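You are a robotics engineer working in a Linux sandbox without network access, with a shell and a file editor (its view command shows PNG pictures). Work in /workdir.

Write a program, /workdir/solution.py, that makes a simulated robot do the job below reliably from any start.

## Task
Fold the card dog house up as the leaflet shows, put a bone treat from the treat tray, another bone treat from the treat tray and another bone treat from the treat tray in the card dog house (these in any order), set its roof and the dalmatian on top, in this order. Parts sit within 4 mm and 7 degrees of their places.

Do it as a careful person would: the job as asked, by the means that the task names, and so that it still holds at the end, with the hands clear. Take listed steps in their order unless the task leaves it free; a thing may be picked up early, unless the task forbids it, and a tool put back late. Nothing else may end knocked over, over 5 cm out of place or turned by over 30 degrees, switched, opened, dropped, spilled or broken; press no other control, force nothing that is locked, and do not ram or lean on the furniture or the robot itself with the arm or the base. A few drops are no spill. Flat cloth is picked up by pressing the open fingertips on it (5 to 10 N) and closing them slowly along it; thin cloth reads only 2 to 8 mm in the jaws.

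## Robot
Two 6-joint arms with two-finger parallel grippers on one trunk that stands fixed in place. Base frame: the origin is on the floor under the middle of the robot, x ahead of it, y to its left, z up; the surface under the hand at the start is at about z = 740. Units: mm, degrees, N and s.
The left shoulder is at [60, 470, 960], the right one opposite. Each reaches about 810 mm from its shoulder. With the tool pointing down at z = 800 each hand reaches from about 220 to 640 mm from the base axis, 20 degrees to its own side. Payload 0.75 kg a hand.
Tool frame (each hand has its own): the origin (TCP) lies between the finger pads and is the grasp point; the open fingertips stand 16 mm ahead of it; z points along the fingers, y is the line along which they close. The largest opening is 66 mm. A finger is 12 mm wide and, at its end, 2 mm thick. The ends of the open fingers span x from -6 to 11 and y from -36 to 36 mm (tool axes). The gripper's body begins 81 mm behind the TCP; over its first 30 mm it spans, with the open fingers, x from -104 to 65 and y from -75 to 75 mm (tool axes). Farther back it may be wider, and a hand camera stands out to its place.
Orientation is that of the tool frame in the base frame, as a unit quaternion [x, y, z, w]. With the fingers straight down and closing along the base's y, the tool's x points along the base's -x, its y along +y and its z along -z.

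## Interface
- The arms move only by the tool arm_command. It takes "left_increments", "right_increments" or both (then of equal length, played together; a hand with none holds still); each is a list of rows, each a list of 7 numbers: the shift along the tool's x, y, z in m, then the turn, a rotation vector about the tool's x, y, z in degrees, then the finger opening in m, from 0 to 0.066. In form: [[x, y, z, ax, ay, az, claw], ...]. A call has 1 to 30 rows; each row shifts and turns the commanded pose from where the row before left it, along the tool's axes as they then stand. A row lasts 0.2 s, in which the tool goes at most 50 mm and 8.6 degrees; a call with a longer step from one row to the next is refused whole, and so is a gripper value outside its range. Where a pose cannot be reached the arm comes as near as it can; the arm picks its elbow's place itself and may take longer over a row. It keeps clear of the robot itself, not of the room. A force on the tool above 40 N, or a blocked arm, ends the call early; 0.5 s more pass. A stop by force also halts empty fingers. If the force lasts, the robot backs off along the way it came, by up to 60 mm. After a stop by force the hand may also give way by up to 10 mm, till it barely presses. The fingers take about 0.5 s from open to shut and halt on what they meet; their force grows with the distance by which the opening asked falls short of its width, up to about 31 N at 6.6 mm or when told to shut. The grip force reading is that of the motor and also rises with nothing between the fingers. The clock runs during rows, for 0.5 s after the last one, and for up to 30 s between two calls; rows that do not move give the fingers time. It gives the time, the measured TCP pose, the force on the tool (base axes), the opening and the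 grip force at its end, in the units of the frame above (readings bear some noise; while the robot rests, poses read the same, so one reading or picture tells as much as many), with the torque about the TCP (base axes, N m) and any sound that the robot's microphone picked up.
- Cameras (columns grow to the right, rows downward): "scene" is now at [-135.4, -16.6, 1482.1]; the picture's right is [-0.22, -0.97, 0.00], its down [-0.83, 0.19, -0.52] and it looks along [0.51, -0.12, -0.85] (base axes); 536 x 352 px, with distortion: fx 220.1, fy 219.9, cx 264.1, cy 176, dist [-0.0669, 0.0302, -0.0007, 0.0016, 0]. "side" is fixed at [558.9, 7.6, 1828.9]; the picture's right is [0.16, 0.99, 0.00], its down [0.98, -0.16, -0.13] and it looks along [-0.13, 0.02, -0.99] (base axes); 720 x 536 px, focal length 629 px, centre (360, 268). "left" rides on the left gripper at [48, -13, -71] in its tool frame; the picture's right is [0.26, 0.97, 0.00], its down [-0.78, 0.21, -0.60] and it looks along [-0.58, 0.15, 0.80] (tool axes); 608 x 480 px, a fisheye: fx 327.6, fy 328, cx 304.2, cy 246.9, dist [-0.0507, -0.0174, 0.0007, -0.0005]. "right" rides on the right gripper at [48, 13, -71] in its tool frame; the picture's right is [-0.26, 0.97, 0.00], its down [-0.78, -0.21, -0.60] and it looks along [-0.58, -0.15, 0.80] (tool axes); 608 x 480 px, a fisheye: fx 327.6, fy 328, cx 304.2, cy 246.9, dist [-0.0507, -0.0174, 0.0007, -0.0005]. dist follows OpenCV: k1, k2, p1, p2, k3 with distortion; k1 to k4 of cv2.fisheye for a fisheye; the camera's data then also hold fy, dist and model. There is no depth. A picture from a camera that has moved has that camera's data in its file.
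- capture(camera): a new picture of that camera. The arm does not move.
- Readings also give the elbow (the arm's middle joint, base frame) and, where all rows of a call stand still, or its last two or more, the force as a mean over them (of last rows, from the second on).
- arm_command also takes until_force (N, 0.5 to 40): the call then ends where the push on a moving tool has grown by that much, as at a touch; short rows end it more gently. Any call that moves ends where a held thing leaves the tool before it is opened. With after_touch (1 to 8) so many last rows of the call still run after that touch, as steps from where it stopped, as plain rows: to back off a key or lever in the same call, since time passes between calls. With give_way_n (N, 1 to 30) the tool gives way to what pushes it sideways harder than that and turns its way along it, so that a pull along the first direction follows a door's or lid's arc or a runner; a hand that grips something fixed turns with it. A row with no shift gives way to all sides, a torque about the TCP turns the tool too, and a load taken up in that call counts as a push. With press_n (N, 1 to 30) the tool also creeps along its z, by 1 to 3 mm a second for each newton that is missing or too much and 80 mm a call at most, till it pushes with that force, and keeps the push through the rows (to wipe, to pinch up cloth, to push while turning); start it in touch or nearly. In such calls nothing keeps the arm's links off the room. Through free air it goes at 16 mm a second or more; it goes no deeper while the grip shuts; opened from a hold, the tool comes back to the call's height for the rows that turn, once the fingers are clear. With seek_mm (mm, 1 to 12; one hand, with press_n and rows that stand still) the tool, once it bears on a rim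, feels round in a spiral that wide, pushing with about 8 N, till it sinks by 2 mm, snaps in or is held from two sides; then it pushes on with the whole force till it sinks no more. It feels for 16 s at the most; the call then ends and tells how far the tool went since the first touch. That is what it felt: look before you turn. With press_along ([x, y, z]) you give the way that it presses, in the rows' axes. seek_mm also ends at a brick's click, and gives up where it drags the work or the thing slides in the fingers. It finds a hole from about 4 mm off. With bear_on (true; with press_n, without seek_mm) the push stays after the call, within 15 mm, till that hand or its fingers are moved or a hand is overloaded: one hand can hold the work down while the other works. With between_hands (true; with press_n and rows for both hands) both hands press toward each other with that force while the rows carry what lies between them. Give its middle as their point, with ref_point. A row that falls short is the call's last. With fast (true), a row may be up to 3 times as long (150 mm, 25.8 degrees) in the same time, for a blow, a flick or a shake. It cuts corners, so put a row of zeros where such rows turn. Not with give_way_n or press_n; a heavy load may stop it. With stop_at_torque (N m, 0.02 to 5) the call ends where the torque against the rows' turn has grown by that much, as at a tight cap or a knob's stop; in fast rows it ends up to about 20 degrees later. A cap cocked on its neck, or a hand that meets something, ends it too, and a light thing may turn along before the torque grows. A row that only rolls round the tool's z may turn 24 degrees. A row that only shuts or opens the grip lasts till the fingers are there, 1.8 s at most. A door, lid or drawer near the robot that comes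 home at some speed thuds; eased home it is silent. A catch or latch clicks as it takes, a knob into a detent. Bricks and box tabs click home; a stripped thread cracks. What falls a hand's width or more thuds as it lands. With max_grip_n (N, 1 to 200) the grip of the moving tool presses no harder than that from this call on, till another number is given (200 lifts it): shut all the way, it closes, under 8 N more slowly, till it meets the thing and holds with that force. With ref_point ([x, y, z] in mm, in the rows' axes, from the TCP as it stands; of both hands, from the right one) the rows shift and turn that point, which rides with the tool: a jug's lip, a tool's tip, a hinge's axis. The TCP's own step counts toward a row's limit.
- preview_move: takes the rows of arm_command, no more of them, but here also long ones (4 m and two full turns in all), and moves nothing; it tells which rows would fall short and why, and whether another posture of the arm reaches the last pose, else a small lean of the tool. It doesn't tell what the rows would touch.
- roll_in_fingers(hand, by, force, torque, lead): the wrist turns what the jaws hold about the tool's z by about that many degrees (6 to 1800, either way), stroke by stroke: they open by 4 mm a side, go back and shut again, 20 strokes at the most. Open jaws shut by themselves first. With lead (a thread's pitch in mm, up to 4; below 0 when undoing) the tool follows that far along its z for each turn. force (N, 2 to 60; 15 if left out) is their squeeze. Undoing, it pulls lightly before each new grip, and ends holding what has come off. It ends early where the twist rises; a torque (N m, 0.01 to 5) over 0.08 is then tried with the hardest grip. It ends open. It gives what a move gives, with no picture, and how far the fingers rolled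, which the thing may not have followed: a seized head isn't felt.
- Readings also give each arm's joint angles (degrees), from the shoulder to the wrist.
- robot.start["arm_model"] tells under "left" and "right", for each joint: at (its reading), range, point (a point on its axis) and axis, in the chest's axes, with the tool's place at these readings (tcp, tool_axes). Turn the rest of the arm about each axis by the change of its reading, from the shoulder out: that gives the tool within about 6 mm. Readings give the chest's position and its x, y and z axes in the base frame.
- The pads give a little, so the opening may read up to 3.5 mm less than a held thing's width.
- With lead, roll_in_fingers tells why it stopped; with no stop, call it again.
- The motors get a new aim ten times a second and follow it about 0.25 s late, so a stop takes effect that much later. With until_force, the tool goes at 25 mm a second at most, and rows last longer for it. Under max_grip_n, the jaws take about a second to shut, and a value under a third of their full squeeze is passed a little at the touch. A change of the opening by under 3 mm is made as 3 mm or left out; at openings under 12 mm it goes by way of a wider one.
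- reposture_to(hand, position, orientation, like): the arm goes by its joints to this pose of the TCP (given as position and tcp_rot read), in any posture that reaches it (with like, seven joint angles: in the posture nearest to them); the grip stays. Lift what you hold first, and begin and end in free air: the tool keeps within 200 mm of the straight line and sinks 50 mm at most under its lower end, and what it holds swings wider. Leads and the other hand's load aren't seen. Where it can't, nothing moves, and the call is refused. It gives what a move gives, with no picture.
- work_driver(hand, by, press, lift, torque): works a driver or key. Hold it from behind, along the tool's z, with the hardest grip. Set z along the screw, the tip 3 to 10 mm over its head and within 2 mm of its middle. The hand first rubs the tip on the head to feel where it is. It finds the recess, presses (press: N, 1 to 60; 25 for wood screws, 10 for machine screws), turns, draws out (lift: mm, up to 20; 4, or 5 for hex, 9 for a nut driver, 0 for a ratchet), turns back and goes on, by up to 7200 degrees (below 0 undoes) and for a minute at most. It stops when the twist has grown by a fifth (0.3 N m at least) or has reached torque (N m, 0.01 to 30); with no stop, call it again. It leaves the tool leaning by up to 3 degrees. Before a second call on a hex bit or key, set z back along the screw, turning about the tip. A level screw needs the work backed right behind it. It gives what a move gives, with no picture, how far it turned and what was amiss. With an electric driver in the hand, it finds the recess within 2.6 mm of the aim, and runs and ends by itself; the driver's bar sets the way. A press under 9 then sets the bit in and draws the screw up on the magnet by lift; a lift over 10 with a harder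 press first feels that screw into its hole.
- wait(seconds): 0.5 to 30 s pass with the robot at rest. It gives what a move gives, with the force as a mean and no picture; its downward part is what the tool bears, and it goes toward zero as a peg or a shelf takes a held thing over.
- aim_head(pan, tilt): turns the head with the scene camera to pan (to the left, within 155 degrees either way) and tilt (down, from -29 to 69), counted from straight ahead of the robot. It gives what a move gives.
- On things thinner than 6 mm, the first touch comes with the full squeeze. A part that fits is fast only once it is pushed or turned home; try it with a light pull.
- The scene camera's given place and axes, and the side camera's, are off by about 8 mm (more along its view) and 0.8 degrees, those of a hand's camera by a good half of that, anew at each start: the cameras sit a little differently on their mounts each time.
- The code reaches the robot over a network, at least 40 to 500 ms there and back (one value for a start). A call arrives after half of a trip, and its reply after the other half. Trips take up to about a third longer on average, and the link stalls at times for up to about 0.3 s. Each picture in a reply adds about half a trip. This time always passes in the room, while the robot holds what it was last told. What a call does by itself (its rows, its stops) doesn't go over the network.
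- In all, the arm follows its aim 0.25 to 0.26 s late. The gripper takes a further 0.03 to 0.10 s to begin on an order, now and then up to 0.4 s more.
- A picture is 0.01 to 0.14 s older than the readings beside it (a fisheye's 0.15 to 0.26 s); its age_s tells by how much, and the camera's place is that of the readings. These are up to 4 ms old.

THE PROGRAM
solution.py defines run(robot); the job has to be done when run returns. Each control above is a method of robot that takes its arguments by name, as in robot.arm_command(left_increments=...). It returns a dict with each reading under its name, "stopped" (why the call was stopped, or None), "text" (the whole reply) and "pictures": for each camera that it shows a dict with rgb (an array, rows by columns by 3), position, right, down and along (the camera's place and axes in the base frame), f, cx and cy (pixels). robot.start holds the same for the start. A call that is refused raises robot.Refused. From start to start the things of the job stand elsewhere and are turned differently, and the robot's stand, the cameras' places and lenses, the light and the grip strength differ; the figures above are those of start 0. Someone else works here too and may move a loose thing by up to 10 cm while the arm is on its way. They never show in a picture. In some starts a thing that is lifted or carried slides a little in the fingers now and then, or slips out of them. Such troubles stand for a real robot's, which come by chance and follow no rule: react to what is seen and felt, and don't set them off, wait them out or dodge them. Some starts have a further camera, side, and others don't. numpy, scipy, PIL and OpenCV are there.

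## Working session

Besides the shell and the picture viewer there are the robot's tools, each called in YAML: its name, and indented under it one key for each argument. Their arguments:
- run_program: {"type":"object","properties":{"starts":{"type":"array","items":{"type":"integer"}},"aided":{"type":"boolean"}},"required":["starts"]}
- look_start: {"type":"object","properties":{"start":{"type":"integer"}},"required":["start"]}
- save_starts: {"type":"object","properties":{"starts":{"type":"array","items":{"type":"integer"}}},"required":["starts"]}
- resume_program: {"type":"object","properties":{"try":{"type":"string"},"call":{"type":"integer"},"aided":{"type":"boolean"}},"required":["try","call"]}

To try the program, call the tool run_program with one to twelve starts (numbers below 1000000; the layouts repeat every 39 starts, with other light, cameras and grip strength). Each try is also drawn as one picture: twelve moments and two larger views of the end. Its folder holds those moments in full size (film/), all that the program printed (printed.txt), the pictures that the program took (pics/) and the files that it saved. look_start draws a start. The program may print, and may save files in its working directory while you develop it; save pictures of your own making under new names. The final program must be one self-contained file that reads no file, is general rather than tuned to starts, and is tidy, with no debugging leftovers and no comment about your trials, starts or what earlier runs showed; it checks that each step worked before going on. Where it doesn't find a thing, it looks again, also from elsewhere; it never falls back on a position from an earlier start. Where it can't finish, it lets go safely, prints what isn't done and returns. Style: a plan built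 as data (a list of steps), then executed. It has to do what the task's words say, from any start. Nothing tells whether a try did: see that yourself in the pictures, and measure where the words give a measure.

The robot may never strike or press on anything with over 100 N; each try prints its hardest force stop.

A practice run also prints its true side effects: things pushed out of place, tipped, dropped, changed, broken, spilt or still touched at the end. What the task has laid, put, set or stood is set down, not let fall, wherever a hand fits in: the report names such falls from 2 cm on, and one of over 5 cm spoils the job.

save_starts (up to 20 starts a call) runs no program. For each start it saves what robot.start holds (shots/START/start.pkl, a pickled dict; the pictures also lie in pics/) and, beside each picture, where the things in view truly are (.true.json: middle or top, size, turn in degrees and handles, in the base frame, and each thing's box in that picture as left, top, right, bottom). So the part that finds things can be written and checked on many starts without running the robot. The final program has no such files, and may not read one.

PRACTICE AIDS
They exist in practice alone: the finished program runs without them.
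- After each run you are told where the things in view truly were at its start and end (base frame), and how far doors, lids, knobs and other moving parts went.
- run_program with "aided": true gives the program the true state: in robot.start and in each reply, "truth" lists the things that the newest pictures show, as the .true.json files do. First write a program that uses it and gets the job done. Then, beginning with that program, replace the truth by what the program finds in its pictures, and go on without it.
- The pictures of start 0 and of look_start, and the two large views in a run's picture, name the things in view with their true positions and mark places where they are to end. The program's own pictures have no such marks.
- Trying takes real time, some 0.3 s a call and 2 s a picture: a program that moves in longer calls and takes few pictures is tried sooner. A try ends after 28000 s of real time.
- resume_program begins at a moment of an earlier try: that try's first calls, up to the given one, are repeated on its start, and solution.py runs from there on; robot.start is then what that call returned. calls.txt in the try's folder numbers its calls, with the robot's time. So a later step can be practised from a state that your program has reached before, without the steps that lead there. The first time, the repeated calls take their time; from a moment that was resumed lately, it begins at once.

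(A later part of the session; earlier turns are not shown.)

View /workdir/v/side0.png

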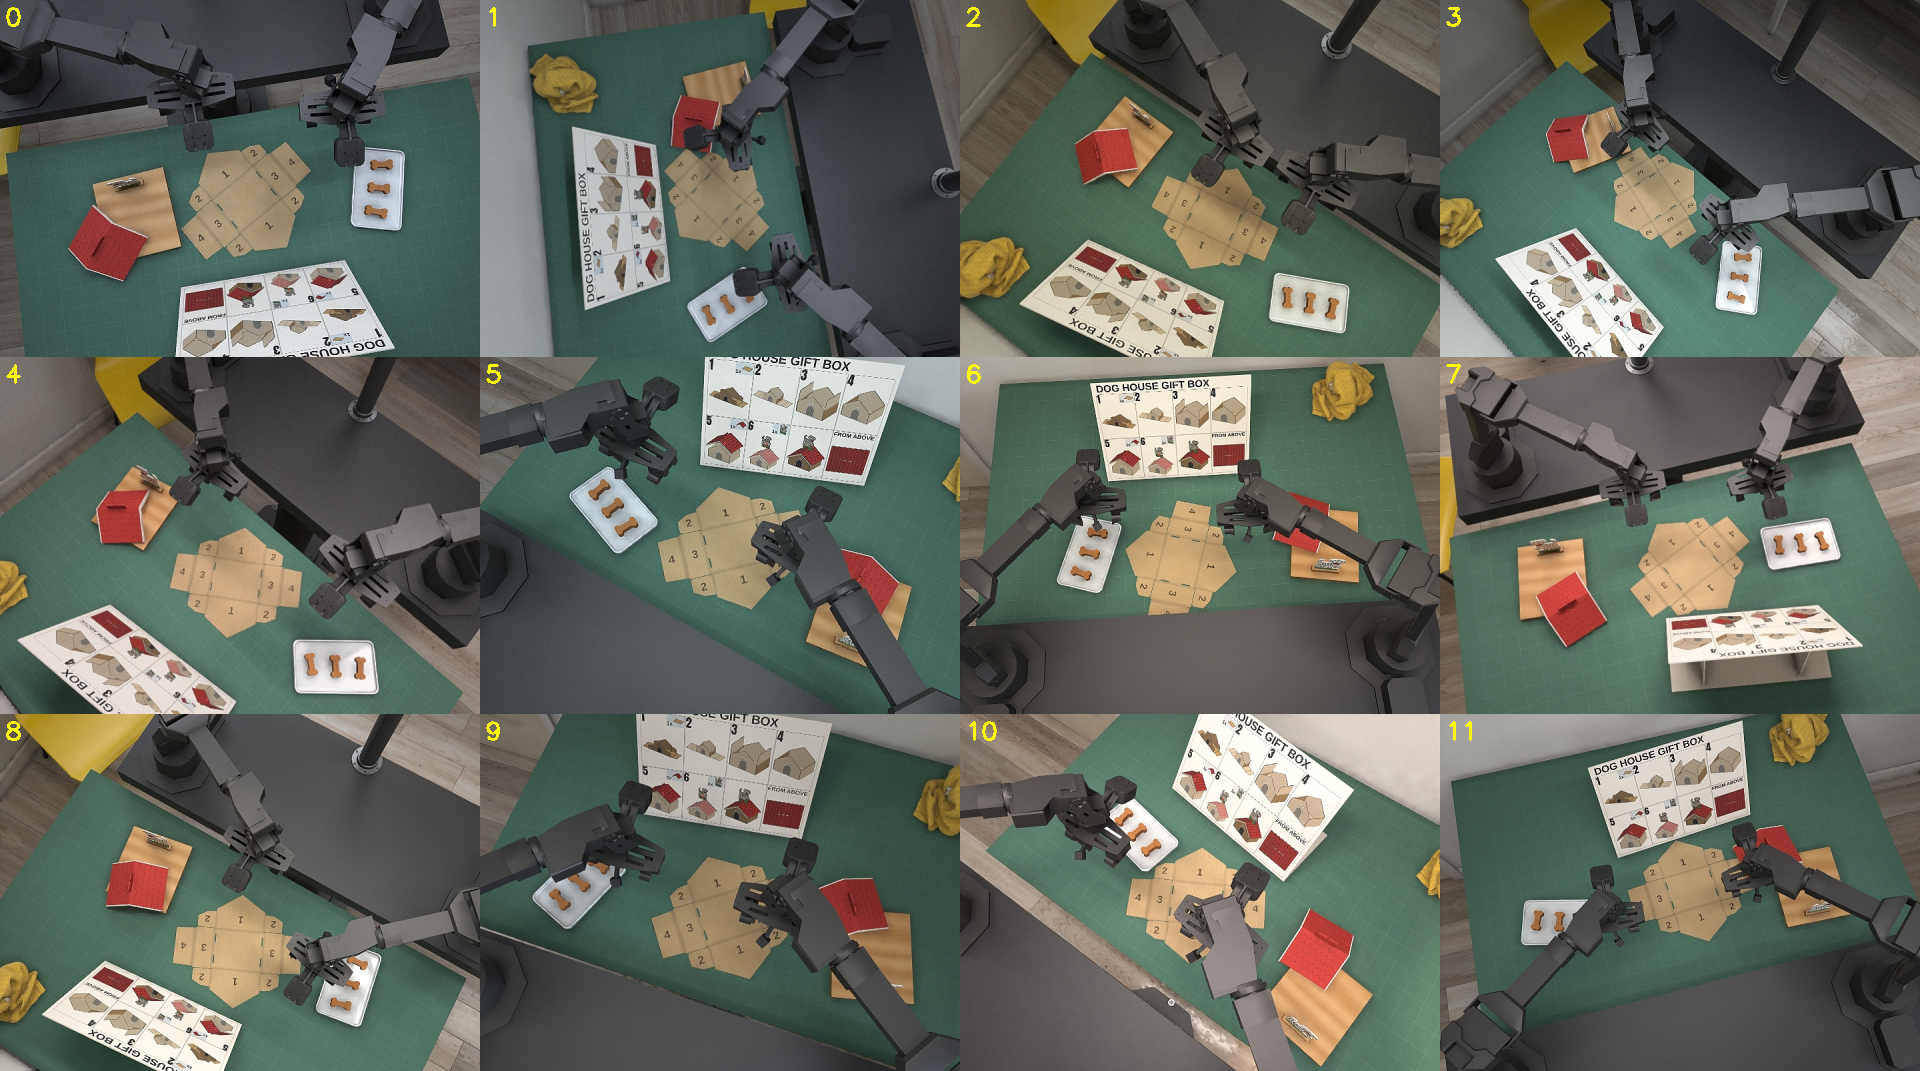

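look_start:
  start: 1

```text
clock: 0.0
left_position: [329.9, 126.3, 1008.4]
left_tcp_rot: [0.002, 1.0, 0.006, -0.004]
left_ft_force: [0.1, 0.5, -0.3]
left_wrist_torque: [0.0, -0.02, 0.01]
left_gripper_width: 66.0
left_finger_force: 0.2
left_joint angles: [51.9, 16.2, 0.0, 78.2, 0.0, 86.5, 51.5]
left_elbow: [146.8, 359.0, 1230.9]
right_position: [382.0, -167.0, 970.2]
right_tcp_rot: [-0.003, 1.0, -0.006, -0.005]
right_ft_force: [-0.6, -0.4, 0.3]
right_wrist_torque: [0.0, -0.03, 0.03]
right_gripper_width: 66.0
right_finger_force: 0.1
right_joint angles: [43.3, 18.3, 0.0, 82.5, 0.0, 80.1, 43.0]
right_elbow: [170.1, -367.0, 1226.1]
chest position: [0.0, -0.1, 959.9]
chest axes: [[1.0, 0.0, 0.0], [0.0, 1.0, 0.0], [0.0, 0.0, 1.0]]
head pan, tilt: [-18.9, 57.1]
pictures: runs/003_start1/pics/000_scene.png, runs/003_start1/pics/000_right.png, runs/003_start1/pics/000_left.png, runs/003_start1/pics/000_side.png
```

```bash
cd /workdir; python3 -c "
import cv2,numpy as np
im=cv2.imread('shots/5/pics/000_side.png')[0:210,310:660]
cv2.imwrite('v/a.png',cv2.resize(im,None,fx=4,fy=4,interpolation=cv2.INTER_CUBIC))
im=cv2.imread('shots/4/pics/000_side.png')[230:440,240:470]
im2=cv2.imread('shots/7/pics/000_side.png')[230:440,90:320]
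cv2.imwrite('v/b.png',cv2.resize(np.hstack([im,im2]),None,fx=4,fy=4,interpolation=cv2.INTER_CUBIC))
"
```

```text
(no output)
```

View /workdir/v/a.png

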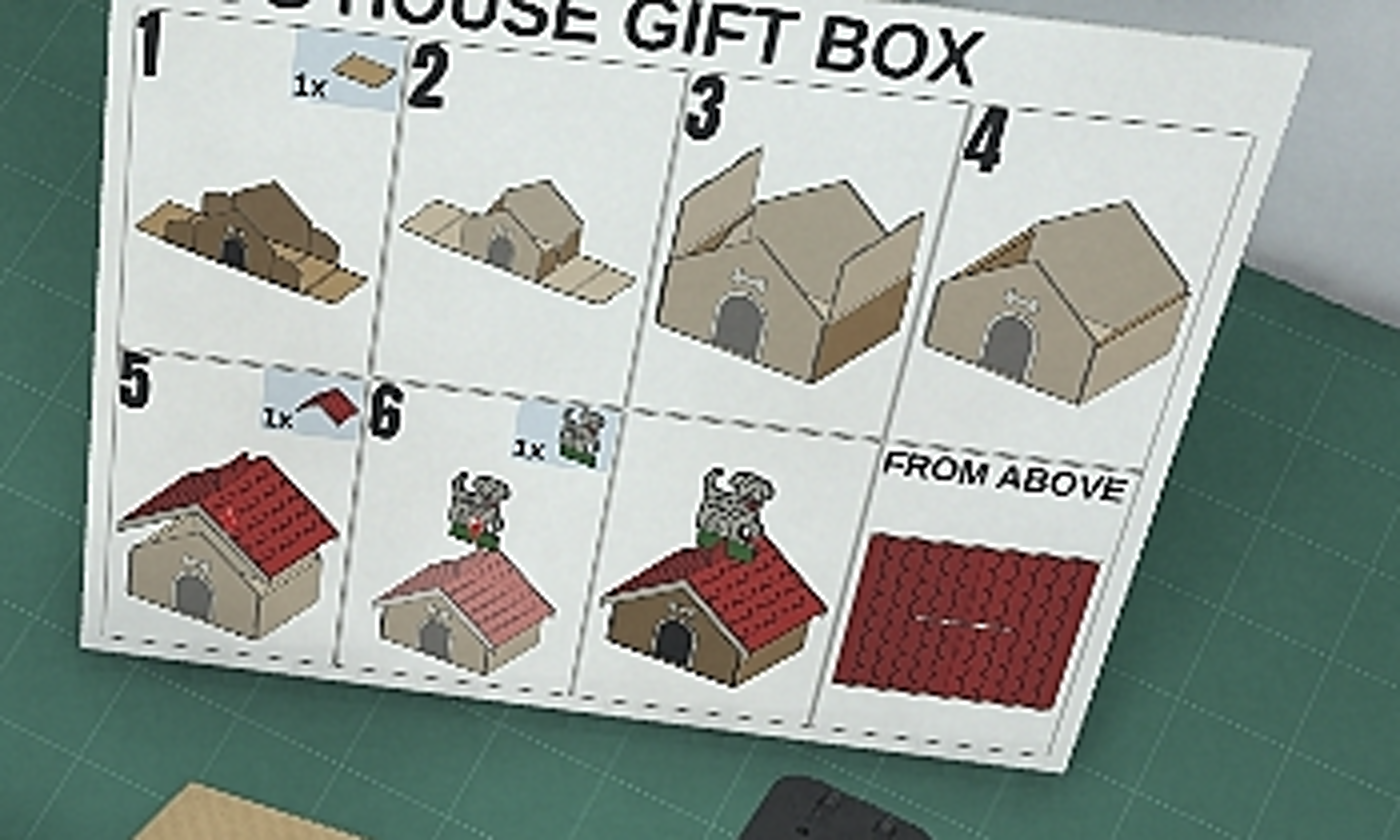

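View /workdir/v/b.png

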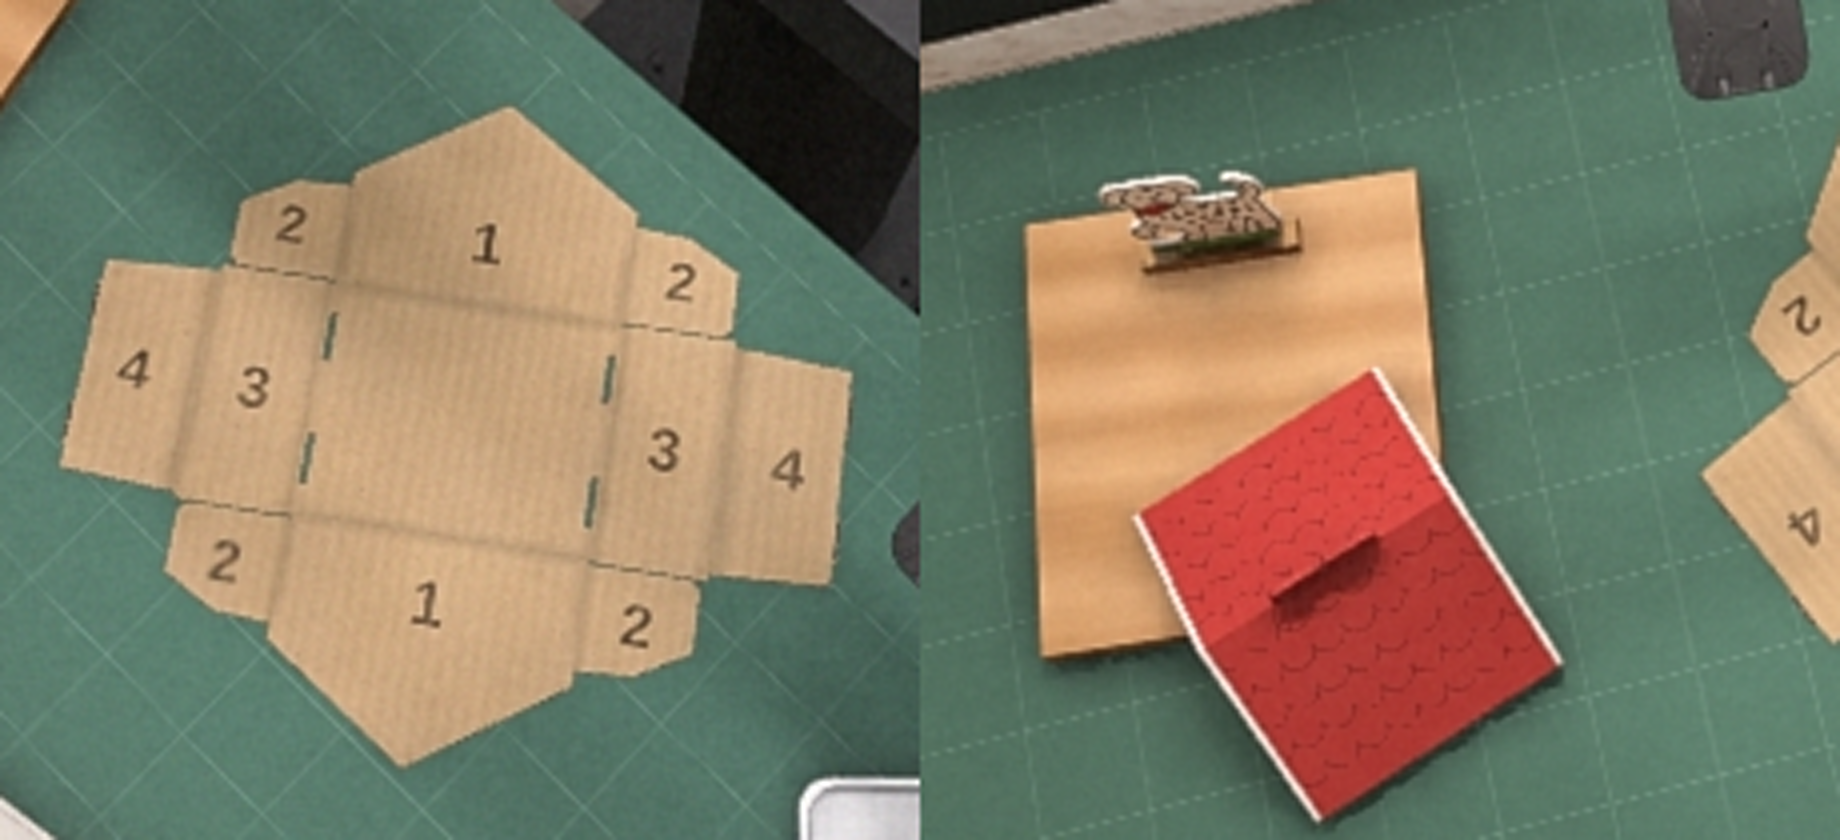

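```bash
cd /workdir; cat > dev/base0.py <<'E'
import numpy as np, cv2, pickle, time
from scipy.spatial.transform import Rotation as Rot
np.set_printoptions(precision=1, suppress=True, linewidth=200)
DOWN = np.array([[-1.,0,0],[0,1,0],[0,0,-1]])
def rz(a): return Rot.from_euler('z',a,degrees=True).as_matrix()
def ry(a): return Rot.from_euler('y',a,degrees=True).as_matrix()
def rx(a): return Rot.from_euler('x',a,degrees=True).as_matrix()
class Bot:
    def __init__(s, robot):
        s.r=robot; s.last=robot.start
        s.cmd={h:s.meas(h) for h in ('left','right')}
        s.grip={h:s.last[h+'_gripper_width'] for h in ('left','right')}
    def meas(s,h):
        return np.array(s.last[h+'_position'],float), Rot.from_quat(s.last[h+'_tcp_rot']).as_matrix()
    def rows(s,h,p,R,g=None,step=40,turn=8,n=None,start=None):
        p0,R0=start or s.cmd[h]
        g=s.grip[h] if g is None else g
        rv=Rot.from_matrix(R0.T@R).as_rotvec(degrees=True)
        n=n or max(1,int(np.ceil(max(np.linalg.norm(p-p0)/step,np.linalg.norm(rv)/turn))))
        out=[];Rc=R0
        for i in range(n):
            out.append([*(Rc.T@(p-p0)/n/1000),*(rv/n),min(g,66)/1000])
            Rc=Rc@Rot.from_rotvec(rv/n,degrees=True).as_matrix()
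        return out
    def go(s,h,p,R=None,g=None,step=40,turn=8,still=0,**kw):
        p=np.array(p,float); R=s.cmd[h][1] if R is None else R
        rows=s.rows(h,p,R,g,step,turn)
        rows+=[[0]*6+[rows[-1][6]]]*still
        for i in range(0,len(rows),30):
            s.last=s.r.arm_command(**{h+'_increments':[[float(x) for x in r] for r in rows[i:i+30]]},**kw)
            if s.last['stopped']: break
        s.cmd[h]=(p,R)
        if g is not None: s.grip[h]=g
        s.show(h)
        return s.last
    def show(s,h):
        p,R=s.meas(h); pc,Rc=s.cmd[h]
        print('t%.1f'%s.last['clock'],h,'cmd',pc,'err',p-pc,'rot',Rot.from_matrix(R@Rc.T).as_rotvec(degrees=True),'F',s.last[h+'_ft_force'],'g',s.last[h+'_gripper_width'],s.last['stopped'],list(s.last.get('pictures',{})))
E
cat dev/base0.py > solution.py; cat >> solution.py <<'E'
def run(robot):
    b=Bot(robot)
    print(list(robot.start))
    r=b.go('left',[330,300,1000],DOWN)
    print(r['text']); print(list(r))
    r=robot.capture(camera='left'); print(r['text']); print(list(r))
    b.go('right',[400,30,900],DOWN)
    b.go('right',[400,30,900],DOWN)
    b.go('right',[400,30,900],DOWN)
    robot.capture(camera='right')
    b.go('right',[420,30,830],DOWN,g=0)
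    robot.capture(camera='right')
    b.go('right',[420,30,950],DOWN,g=66)
    b.go('right',[420,-320,920],DOWN,g=66)
    robot.capture(camera='right')
    b.go('right',[420,-320,900],ry(25)@DOWN,g=66)
    robot.capture(camera='right')
    b.go('right',[280,-260,900],DOWN,g=66)
    robot.capture(camera='right')
    b.go('left',[450,370,850],DOWN)
    robot.capture(camera='left')
    b.go('left',[450,100,950],ry(-20)@DOWN)
    robot.capture(camera='left')
    robot.capture(camera='scene')
E
```

```text
(no output)
```

run_program:
  starts: [0]
  aided: true

```text
start 0: the program ran to its end; ended at 24 s after 20 calls; force stops 0; side effects: none; picture: runs/004_start0/film.png
truly, at the start (base frame, mm): card dog house middle [463.0, 38.0, 741.0], turned 120.0 degrees; bone treat middle [433.0, 399.0, 753.0], turned 82.0 degrees; card dog house inside top [460.0, 36.0, 742.0], turned 120.0 degrees; bone treat middle [492.0, 379.0, 753.0], turned 75.0 degrees; bone treat middle [551.0, 358.0, 753.0], turned 68.0 degrees; red dog house roof middle [518.0, -329.0, 792.0], turned -129.0 degrees; stamped dalmatian middle [379.0, -254.0, 804.0], turned -85.0 degrees; card dog house right inner wall middle [386.0, 170.0, 741.0], turned to -0.0 degrees (shut 90.0, open 0.0); card dog house right wall top middle [400.0, 146.0, 741.0], turned to -0.0 degrees (shut 90.0, open 0.0); card dog house right outer wall middle [414.0, 121.0, 741.0], turned to 0.0 degrees (shut 90.0, open 0.0); card dog house right front ear middle [486.0, 158.0, 741.0], turned to 0.0 degrees (shut 90.0, open 0.0); card dog house right back ear middle [347.0, 77.0, 741.0], turned to 0.0 degrees (shut 90.0, open 0.0); card dog house back gable middle [379.0, -12.0, 741.0],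 turned to -0.0 degrees (shut 90.0, open 0.0); treat tray middle [492.0, 379.0, 746.0], turned 75.0 degrees; card dog house left back ear middle [441.0, -83.0, 741.0], turned to 0.0 degrees (shut 90.0, open 0.0); card dog house front gable middle [548.0, 87.0, 741.0], turned to -0.0 degrees (shut 90.0, open 0.0)
truly, at the end (base frame, mm): card dog house middle [463.0, 38.0, 741.0], turned 120.0 degrees; bone treat middle [433.0, 399.0, 753.0], turned 82.0 degrees; card dog house inside top [460.0, 36.0, 742.0], turned 120.0 degrees; bone treat middle [492.0, 379.0, 753.0], turned 75.0 degrees; bone treat middle [551.0, 358.0, 753.0], turned 68.0 degrees; red dog house roof middle [517.0, -330.0, 792.0], turned -129.0 degrees; stamped dalmatian middle [373.0, -252.0, 804.0], turned -87.0 degrees; roof holder middle [454.0, -247.0, 754.0], turned -87.0 degrees; card dog house right outer wall middle [414.0, 121.0, 741.0], turned to 0.0 degrees (shut 90.0, open 0.0); card dog house right wall top middle [400.0, 146.0, 741.0], turned to -0.0 degrees (shut 90.0, open 0.0); card dog house right front ear middle [486.0, 158.0, 741.0], turned to 0.0 degrees (shut 90.0, open 0.0); card dog house right inner wall middle [386.0, 170.0, 741.0], turned to -0.0 degrees (shut 90.0, open 0.0); card dog house front gable middle [548.0, 87.0, 741.0], turned to -0.0 degrees (shut 90.0, open 0.0); card dog house right back ear middle [347.0, 77.0, 741.0], turned to 0.0 degrees (shut 90.0, open 0.0); card dog house back gable middle [379.0, -12.0, 741.0], turned to -0.0 degrees (shut 90.0, open 0.0); card dog house left outer wall middle [513.0, -46.0, 741.0], turned to 0.0 degrees (shut 90.0, open 0.0)
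truly, parts that move: card dog house right inner wall turns from 90 (shut) to 0 (open) degrees: -0 at the start, -0 to -0 on the way, -0 at the end; card dog house right wall top turns from 90 (shut) to 0 (open) degrees: -0 at the start, -0 to -0 on the way, -0 at the end; card dog house right outer wall turns from 90 (shut) to 0 (open) degrees: 0 at the start, 0 to 0 on the way, 0 at the end; card dog house right front ear turns from 90 (shut) to 0 (open) degrees: 0 at the start, 0 to 0 on the way, 0 at the end; card dog house right back ear turns from 90 (shut) to 0 (open) degrees: 0 at the start, 0 to 0 on the way, 0 at the end; card dog house back gable turns from 90 (shut) to 0 (open) degrees: -0 at the start, -0 to -0 on the way, -0 at the end; card dog house left back ear turns from 90 (shut) to 0 (open) degrees: 0 at the start, 0 to 0 on the way, 0 at the end; card dog house front gable turns from 90 (shut) to 0 (open) degrees: -0 at the start, -0 to -0 on the way, -0 at the end
 [ 0.8 -2.6 -1.6] rot [0.3 0.6 0. ] F [3.9, -2.2, 0.7] g 65.9 None []
clock: 1.3
left_position: [330.8, 297.4, 998.4]
left_tcp_rot: [0.0, 1.0, 0.003, -0.005]
left_ft_force: [3.9, -2.2, 0.7]
left_wrist_torque: [0.08, 0.09, 0.03]
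left_gripper_width: 65.9
left_finger_force: 0.0
left_joint angles: [32.5, -5.5, 0.0, 108.3, 0.0, 77.9, 32.4]
left_elbow: [85.9, 453.9, 1263.9]
right_position: [285.9, -37.9, 1045.1]
right_tcp_rot: [-0.002, 1.0, -0.01, -0.003]
right_ft_force: [-3.1, -6.3, -3.6]
right_wrist_torque: [0.13, -0.03, 0.01]
right_gripper_width: 65.9
right_finger_force: 0.1
right_joint angles: [62.5, 28.6, 0.0, 51.8, -0.1, 100.7, 62.1]
right_elbow: [150.9, -296.1, 1194.9]
left joints allow a turn about the tool's z of: [200.0, -140.0]
chest position: [-0.0, -0.1, 960.0]
chest axes: [[1.0, 0.0, 0.0], [0.0, 1.0, 0.0], [0.0, 0.0, 1.0]]
head pan, tilt: [-12.9, 58.7]
['stopped', 'text', 'clock', 'left_position', 'left_tcp_rot', 'left_ft_force', 'left_wrist_torque', 'left_gripper_width', 'left_finger_force', 'left_joint angles', 'left_elbow', 'right_position', 'right_tcp_rot', 'right_ft_force', 'right_wrist_torque', 'right_gripper_width', 'right_finger_force', 'right_joint angles', 'right_elbow', "left joints allow a turn about the tool's z of", 'chest position', 'chest axes', 'head pan, tilt', 'truth', 'pictures']
taken
['stopped', 'text', 'taken', 'truth', 'pictures']
t3.7 right cmd [400.  30. 900.] err [-19.9 -13.4  31. ] rot [ 0.3 -0.3 -0.2] F [-2.2, -3.6, 0.2] g 65.9 None []
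t4.8 right cmd [400.  30. 900.] err [-20.7 -14.7  26.8] rot [-0.3  0.1 -0.2] F [-3.0, -3.1, 0.0] g 65.9 None []
t5.8 right cmd [400.  30. 900.] err [-20.6 -14.6  27.1] rot [-0.3  0.1 -0.2] F [-2.6, -5.5, 0.0] g 65.9 None []
t7.6 right cmd [420.  30. 830.] err [-23.1 -14.   18.2] rot [-0.7  0.6 -0.2] F [3.7, 5.5, -0.6] g 0.0 None []
t9.7 right cmd [420.  30. 950.] err [-23.6 -14.4 -55.8] rot [ 0.3  0.2 -0.1] F [-3.3, -4.2, 0.0] g 65.5 None []
t12.6 right cmd [ 420. -320.  920.] err [-19.1 -12.2 -64.3] rot [ 0.6  0.7 -0.2] F [4.2, 2.5, -1.3] g 65.5 None []
t14.7 right cmd [ 420. -320.  900.] err [-23.9 -12.  -61.6] rot [ 0.6 -0.   0.2] F [-4.4, -1.8, 1.2] g 65.5 None []
t16.9 right cmd [ 280. -260.  900.] err [-23.2 -12.3 -62.5] rot [0.3 0.6 0. ] F [2.7, 3.1, -1.3] g 65.5 None []
t19.5 left cmd [450. 370. 850.] err [-3.  -1.3  0.8] rot [0.  0.6 0. ] F [-4.1, 1.1, 0.6] g 65.9 None []
t22.4 left cmd [450. 100. 950.] err [-4.7  0.2  1.4] rot [ 0.   0.5 -0.2] F [-3.9, 5.1, -1.1] g 65.9 None []
```

```bash
cd /workdir; ls runs/004_start0 runs/004_start0/*/; cat runs/004_start0/calls.txt | cut -c1-400
```

```text
runs/004_start0:
calls.txt
film
film.png
pics
printed.txt
solution.py

runs/004_start0/film/:
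00_0s.png
01_0s.png
02_6s.png
03_6s.png
04_13s.png
05_13s.png
06_19s.png
07_19s.png
08_23s.png
09_23s.png
10_24s.png
11_24s.png

runs/004_start0/pics/:
000_left.json
000_left.png
000_right.json
000_right.png
000_scene.json
000_scene.png
000_side.json
000_side.png
002_left.json
002_left.png
007_right.json
007_right.png
009_right.json
009_right.png
013_right.json
013_right.png
015_right.json
015_right.png
017_right.json
017_right.png
020_left.json
020_left.png
022_left.json
022_left.png
023_scene.json
023_scene.png
1 1.3 s arm_command
2 1.7 s capture
3 3.7 s arm_command
4 4.8 s arm_command
5 5.8 s arm_command
6 6.2 s capture
7 7.6 s arm_command
8 7.9 s capture
9 9.7 s arm_command
10 12.6 s arm_command
11 12.9 s capture
12 14.7 s arm_command
13 15.1 s capture
14 16.9 s arm_command
15 17.2 s capture
16 19.5 s arm_command
17 19.8 s capture
18 22.4 s arm_command
19 22.8 s capture
20 23.3 s capture
```

View /workdir/runs/004_start0/film.png

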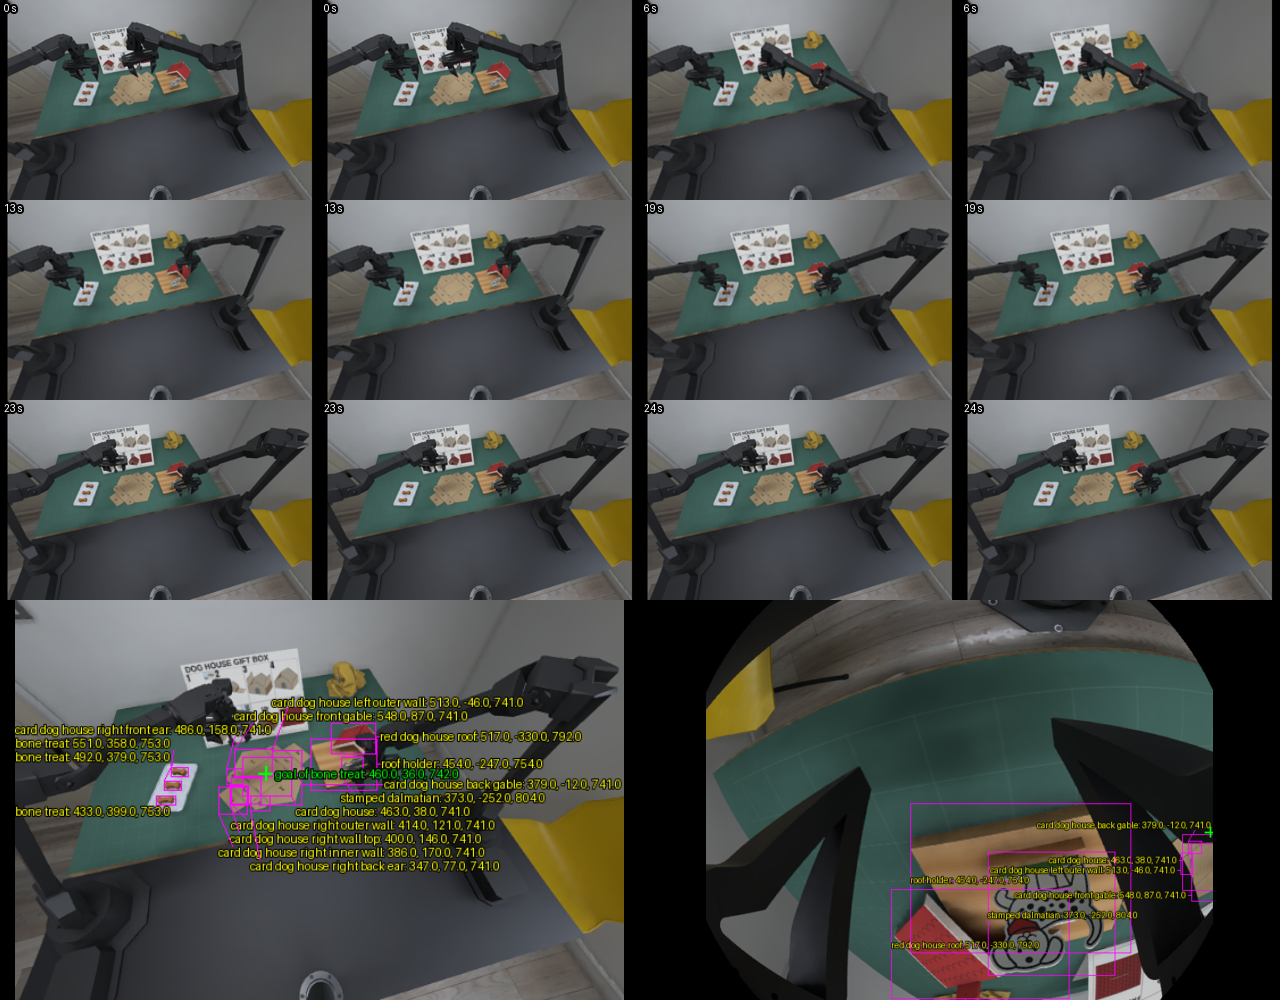

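```bash
cd /workdir; cat > dev/mont.py <<'E'
import sys,cv2,numpy as np,glob
# usage: mont.py out cols scale files...
out,cols,sc=sys.argv[1],int(sys.argv[2]),float(sys.argv[3])
ims=[]
for f in sys.argv[4:]:
    im=cv2.imread(f); im=cv2.resize(im,None,fx=sc,fy=sc,interpolation=cv2.INTER_AREA if sc<1 else cv2.INTER_CUBIC)
    cv2.putText(im,f.split('/')[-1][:-4],(5,18),0,0.55,(0,255,255),1); ims.append(im)
H=max(i.shape[0] for i in ims);W=max(i.shape[1] for i in ims)
ims=[cv2.copyMakeBorder(i,0,H-i.shape[0],0,W-i.shape[1],0) for i in ims]
while len(ims)%cols: ims.append(ims[0]*0)
cv2.imwrite(out,np.vstack([np.hstack(ims[i:i+cols]) for i in range(0,len(ims),cols)]))
E
P=runs/004_start0/pics; python3 dev/mont.py v/a.png 3 1 $P/007_right.png $P/009_right.png $P/013_right.png $P/015_right.png $P/020_left.png $P/022_left.png
```

```text
(no output)
```

View /workdir/v/a.png

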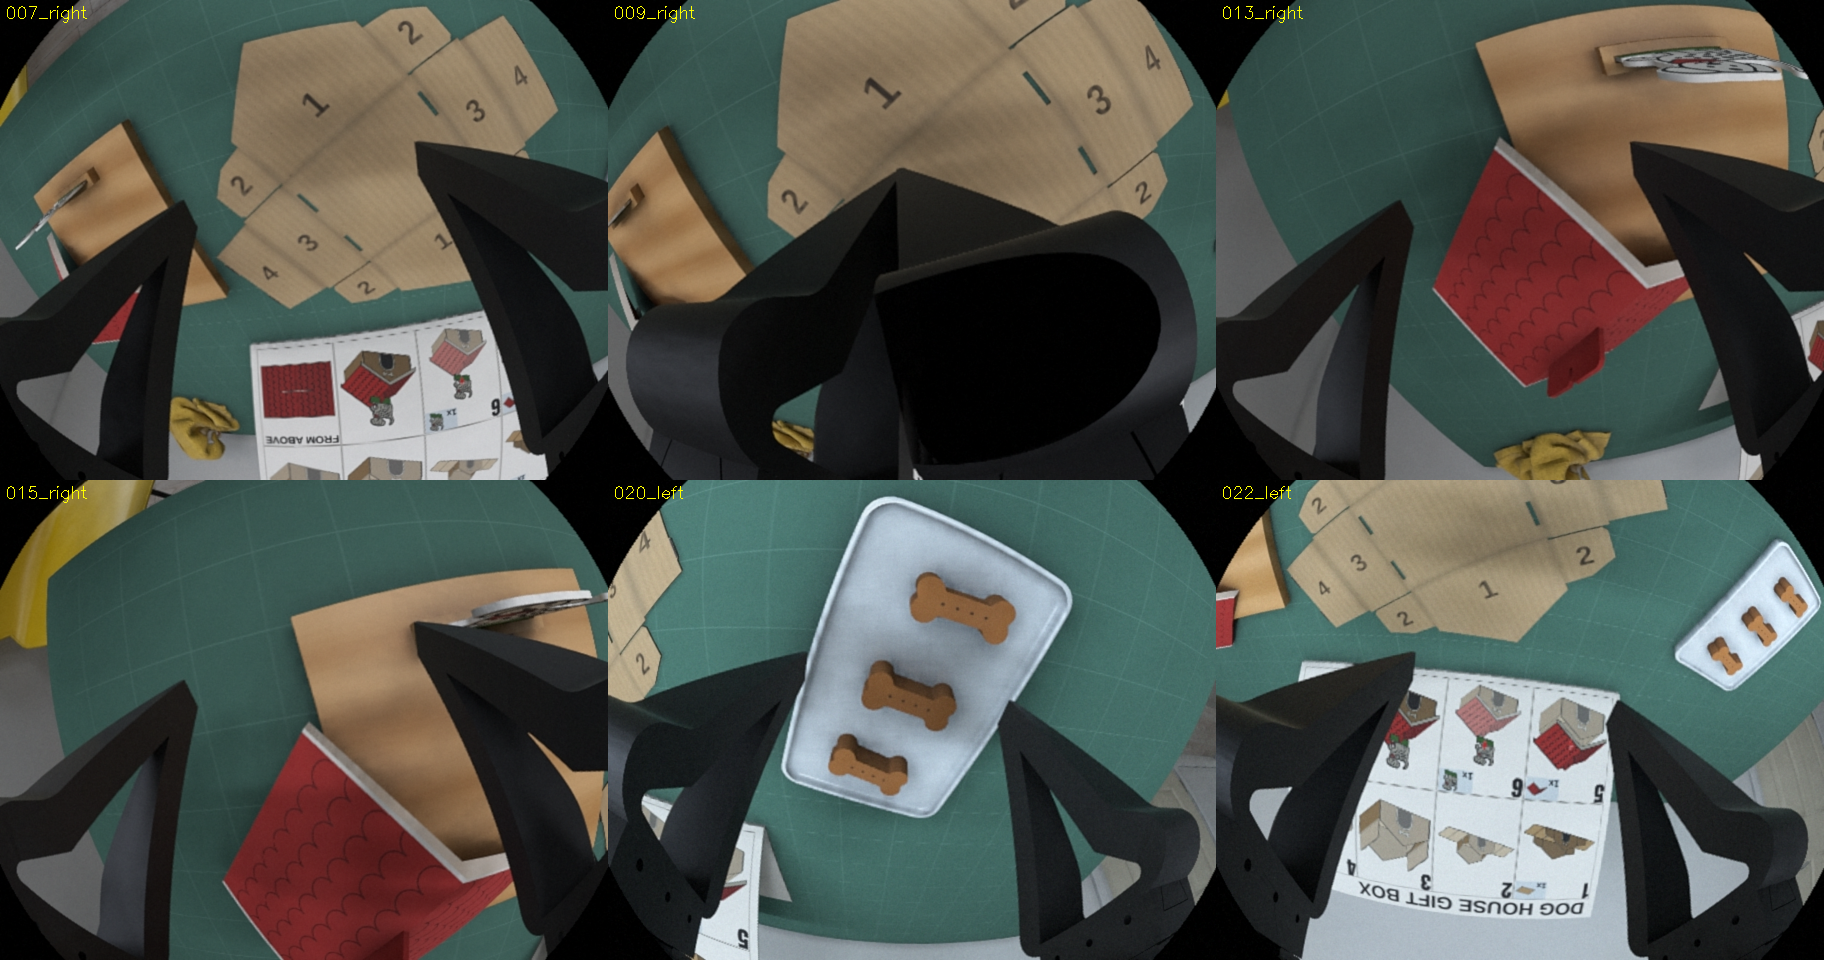

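```bash
cd /workdir; cat > dev/cam.py <<'E'
import numpy as np, cv2, json, pickle
class Cam:
    def __init__(s,d):
        s.p=np.array(d['position'],float)
        M=np.array([d['right'],d['down'],d['along']],float).T
        u,_,vt=np.linalg.svd(M); s.R=u@vt
        s.fx=d['f']; s.fy=d.get('fy',d['f']); s.cx=d['cx']; s.cy=d['cy']
        s.model=d.get('model'); s.k=np.array(d.get('dist',[0]*5),float)
        s.rgb=d.get('rgb')
    def project(s,P):
        Q=(np.asarray(P,float)-s.p)@s.R
        x,y,z=Q[...,0],Q[...,1],Q[...,2]
        k=s.k
        if s.model=='fisheye':
            r=np.hypot(x,y)+1e-9; t=np.arctan2(r,z); t=np.minimum(t,1.45); t2=t*t
            d=t*(1+t2*(k[0]+t2*(k[1]+t2*(k[2]+t2*k[3]))))/r
            a,b=x*d,y*d
        else:
            z=np.maximum(z,1e-3); a,b=np.clip(x/z,-2,2),np.clip(y/z,-2,2); r2=a*a+b*b
            d=1+r2*(k[0]+r2*(k[1]+r2*k[4]))
            a,b=a*d+2*k[2]*a*b+k[3]*(r2+2*a*a), b*d+k[2]*(r2+2*b*b)+2*k[3]*a*b
        return np.stack([s.fx*a+s.cx,s.fy*b+s.cy],-1)
    def rays(s,uv):
        uv=np.asarray(uv,float); a=(uv[...,0]-s.cx)/s.fx; b=(uv[...,1]-s.cy)/s.fy; k=s.k
        if s.model=='fisheye':
            rd=np.hypot(a,b)+1e-9; t=rd.copy()
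            for _ in range(8):
                t2=t*t; t=np.minimum(rd/(1+t2*(k[0]+t2*(k[1]+t2*(k[2]+t2*k[3])))),1.5)
            D=np.stack([a/rd*np.sin(t),b/rd*np.sin(t),np.cos(t)],-1)
        else:
            x,y=a.copy(),b.copy()
            for _ in range(10):
                r2=x*x+y*y; d=1+r2*(k[0]+r2*(k[1]+r2*k[4]))
                x,y=(a-2*k[2]*x*y-k[3]*(r2+2*x*x))/d,(b-k[2]*(r2+2*y*y)-2*k[3]*x*y)/d
            D=np.stack([x,y,np.ones_like(x)],-1); D/=np.linalg.norm(D,axis=-1,keepdims=True)
        return D@s.R.T
    def hit(s,uv,z):
        D=s.rays(uv); return s.p+D*((z-s.p[2])/D[...,2])[...,None]
    def warp(s,P):
        uv=s.project(P).astype(np.float32)
        return cv2.remap(s.rgb,uv[...,0],uv[...,1],cv2.INTER_LINEAR)
def load(f):
    d=json.load(open(f[:-4]+'.json')); d['rgb']=cv2.imread(f)[...,::-1].copy(); return Cam(d)
E
cat > dev/top.py <<'E'
from cam import *
import sys
ims=[]
for s in map(int,sys.argv[1:]):
    c=load(f'shots/{s}/pics/000_scene.png'); c2=load(f'shots/{s}/pics/000_side.png')
    X,Y=np.meshgrid(np.arange(800,0,-2.5),np.arange(700,-700,-2.5),indexing='ij')
    P=np.stack([X,Y,X*0+740],-1)
    for cc in (c,):
        im=cc.warp(P)[...,::-1].copy()
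        for x in range(100,800,100): cv2.line(im,(0,int((800-x)/2.5)),(600,int((800-x)/2.5)),(255,255,0),1) if x in(200,400) else None
        cv2.line(im,(280,0),(280,400),(255,255,0),1)
        cv2.putText(im,str(s),(5,25),0,0.8,(0,255,255),2); ims.append(im)
cv2.imwrite('v/a.png',np.vstack([np.hstack(ims[i:i+3]) for i in range(0,len(ims),3)]))
E
python3 dev/top.py 0 6 13 15 21 28 30 36 37
```

```text
(no output)
```

View /workdir/v/a.png

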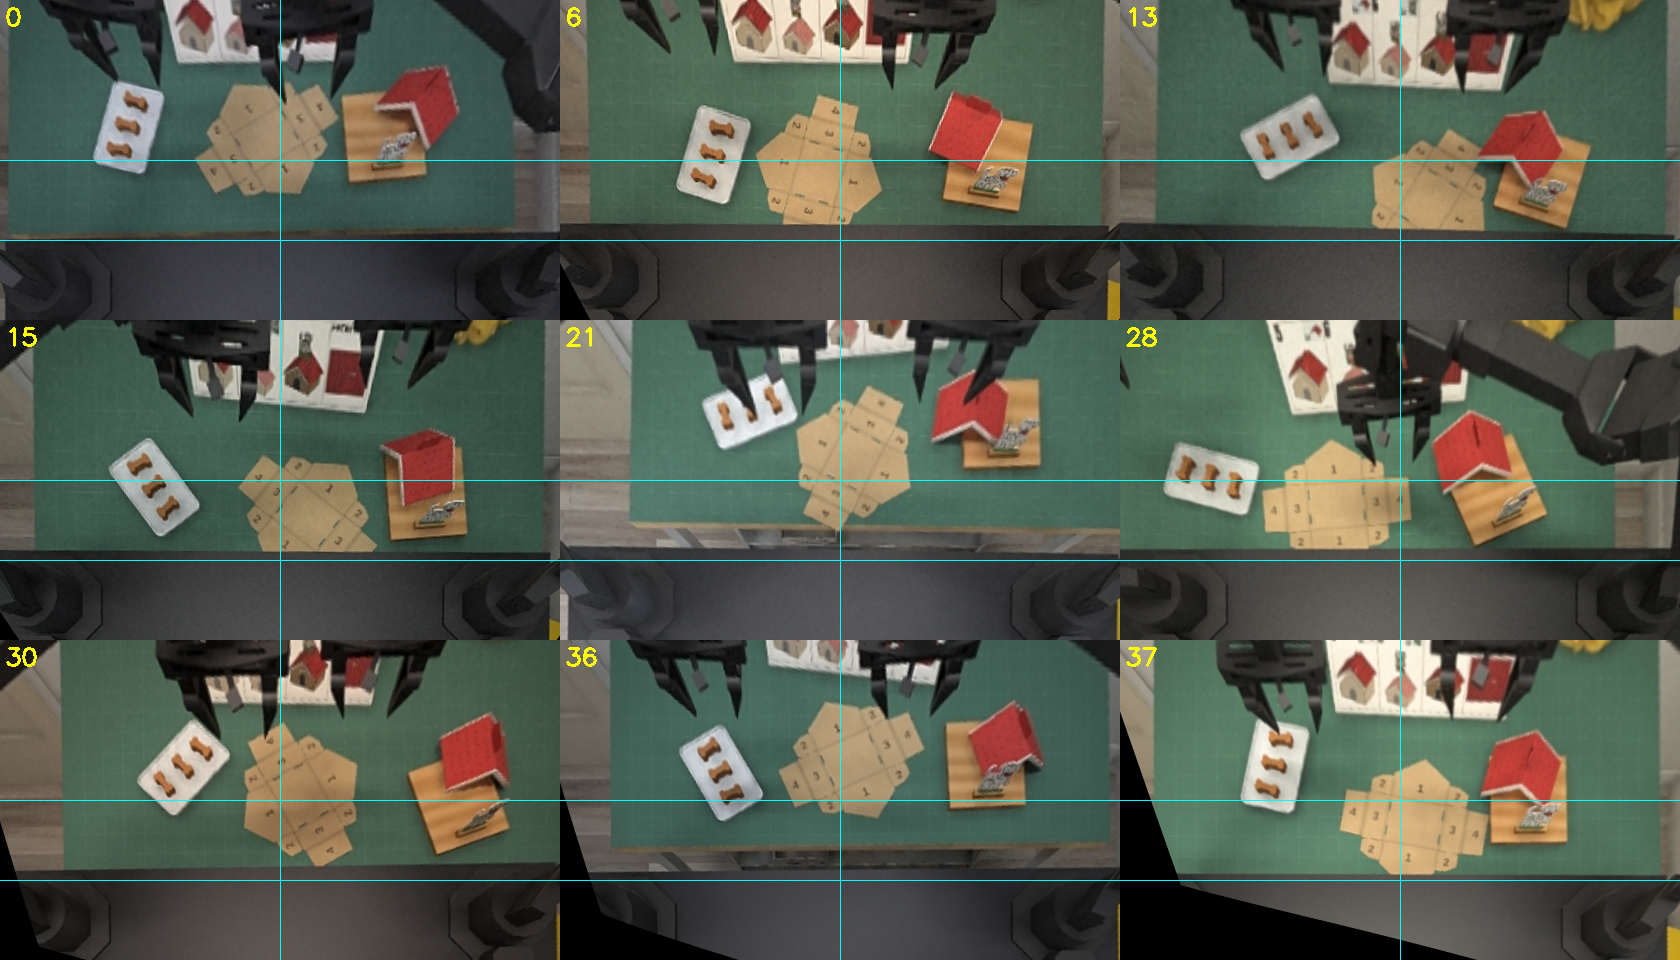

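```bash
cd /workdir; cat > dev/truth.py <<'E'
import json,numpy as np
def things(s):
    T={}
    for c in ['side','scene','left','right']:
        for t in json.load(open(f'/workdir/shots/{s}/pics/000_{c}.true.json'))['things']:
            if t['name']=='bone treat': T.setdefault('bones',{})[tuple(t['centre'])]=t
            else: T[t['name']]=t
    return T
E
cat > dev/geo.py <<'E'
from truth import *
from collections import defaultdict
np.set_printoptions(precision=2,suppress=True)
A=defaultdict(list)
for s in range(39):
    T=things(s); H=T['card dog house']; c=np.array(H['centre']); a=np.radians(H['yaw'])
    R=np.array([[np.cos(a),-np.sin(a),0],[np.sin(a),np.cos(a),0],[0,0,1]])
    for n,t in T.items():
        if n.startswith('card dog house '):
            for k in('centre','pivot','top'):
                if k in t: A[n[15:],k].append((np.array(t[k])-c)@R)
            if 'handles' in t: A[n[15:],'handle'].append((np.array(t['handles'][0])-c)@R)
    if 'roof holder' in T: print(T['roof holder'],T['stamped dalmatian'])
for k in sorted(A): print(k,len(A[k]),np.mean(A[k],0))
E
python3 dev/geo.py
cat > dev/rect.py <<'E'
from cam import *
from truth import *
acc=[];ref=None
for s in [4,7,3,0,2]:
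    T=things(s); H=T['card dog house']; c=np.array(H['centre']); a=np.radians(H['yaw'])
    R=np.array([[np.cos(a),-np.sin(a),0],[np.sin(a),np.cos(a),0],[0,0,1]])
    cam=load(f'shots/{s}/pics/000_side.png')
    Y,X=np.meshgrid(np.arange(200,-200,-1/3),np.arange(-220,220,1/3),indexing='ij')
    im=cam.warp(np.stack([X,Y,X*0+1],-1)@R.T+c)[...,::-1].copy()
    cv2.imwrite(f'v/r{s}.png',im)
E
python3 dev/rect.py
```

```text
{'name': 'roof holder', 'centre': [392.0, -297.0, 754.0], 'size': [186.0, 210.0, 28.0], 'yaw': -84.0, 'tilt': 0, 'foot_top_z': [740.0, 768.0], 'box': [74, 63, 254, 254]} {'name': 'stamped dalmatian', 'centre': [315.0, -306.0, 804.0], 'size': [70.0, 2.0, 96.0], 'yaw': -84.0, 'tilt': 1, 'foot_top_z': [755.0, 853.0], 'box': [73, 124, 154, 190]}
{'name': 'roof holder', 'centre': [354.0, -369.0, 754.0], 'size': [186.0, 210.0, 28.0], 'yaw': -86.0, 'tilt': 0, 'foot_top_z': [740.0, 768.0], 'box': [43, -7, 268, 222]} {'name': 'stamped dalmatian', 'centre': [276.0, -376.0, 804.0], 'size': [70.0, 2.0, 96.0], 'yaw': -86.0, 'tilt': 1, 'foot_top_z': [755.0, 853.0], 'box': [52, 53, 135, 108]}
{'name': 'roof holder', 'centre': [469.0, -376.0, 754.0], 'size': [186.0, 210.0, 28.0], 'yaw': -80.0, 'tilt': 0, 'foot_top_z': [740.0, 768.0], 'box': [96, 139, 279, 302]} {'name': 'stamped dalmatian', 'centre': [392.0, -390.0, 804.0], 'size': [70.0, 2.0, 96.0], 'yaw': -80.0, 'tilt': 1, 'foot_top_z': [755.0, 853.0], 'box': [96, 193, 160, 254]}
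{'name': 'roof holder', 'centre': [357.0, -219.0, 754.0], 'size': [186.0, 210.0, 28.0], 'yaw': -66.0, 'tilt': 0, 'foot_top_z': [740.0, 768.0], 'box': [41, 80, 209, 287]} {'name': 'stamped dalmatian', 'centre': [286.0, -251.0, 804.0], 'size': [70.0, 2.0, 96.0], 'yaw': -66.0, 'tilt': 1, 'foot_top_z': [755.0, 853.0], 'box': [19, 162, 84, 235]}
{'name': 'roof holder', 'centre': [367.0, -256.0, 754.0], 'size': [186.0, 210.0, 28.0], 'yaw': -98.0, 'tilt': 0, 'foot_top_z': [740.0, 768.0], 'box': [44, 56, 257, 261]} {'name': 'stamped dalmatian', 'centre': [289.0, -245.0, 804.0], 'size': [70.0, 2.0, 96.0], 'yaw': -98.0, 'tilt': 1, 'foot_top_z': [755.0, 853.0], 'box': [46, 107, 143, 157]}
('back gable', 'centre') 19 [ 0.03 97.62  0.  ]
('back gable', 'pivot') 19 [ 0.02 56.12  0.  ]
('front gable', 'centre') 31 [ -0.08 -97.57   0.  ]
('front gable', 'pivot') 31 [ -0.19 -55.98   0.  ]
('inside', 'top') 39 [-0.03  4.09  1.  ]
('left back ear', 'centre') 22 [-92.89  80.43   0.  ]
('left back ear', 'handle') 22 [-112.41   76.57    0.  ]
('left back ear', 'pivot') 22 [-68.48  82.57   0.  ]
('left front ear', 'centre') 31 [-92.92 -80.27   0.  ]
('left front ear', 'handle') 31 [-112.4  -76.4    0. ]
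('left front ear', 'pivot') 31 [-68.44 -82.48   0.  ]
('left inner wall', 'centre') 33 [-153.15    0.11    0.  ]
('left inner wall', 'handle') 33 [-170.99    0.13    0.  ]
('left inner wall', 'pivot') 33 [-127.5     0.04    0.  ]
('left outer wall', 'centre') 24 [-97.01   0.13   0.  ]
('left outer wall', 'pivot') 24 [-70.83   0.12   0.  ]
('left wall top', 'centre') 30 [-125.28    0.18    0.  ]
('left wall top', 'pivot') 30 [-122.81    0.16    0.  ]
('right back ear', 'centre') 21 [92.86 80.27  0.  ]
('right back ear', 'handle') 21 [112.39  76.28   0.  ]
('right back ear', 'pivot') 21 [68.52 82.37  0.  ]
('right front ear', 'centre') 32 [ 92.73 -80.44   0.  ]
('right front ear', 'handle') 32 [112.25 -76.6    0.  ]
('right front ear', 'pivot') 32 [ 68.49 -82.55   0.  ]
('right inner wall', 'centre') 24 [153.1    0.11   0.  ]
('right inner wall', 'handle') 24 [170.84   0.04   0.  ]
('right inner wall', 'pivot') 24 [127.46  -0.15   0.  ]
('right outer wall', 'centre') 28 [96.93 -0.02  0.  ]
('right outer wall', 'pivot') 28 [70.82 -0.11  0.  ]
('right wall top', 'centre') 26 [125.33   0.     0.  ]
('right wall top', 'pivot') 26 [122.78  -0.1    0.  ]
```

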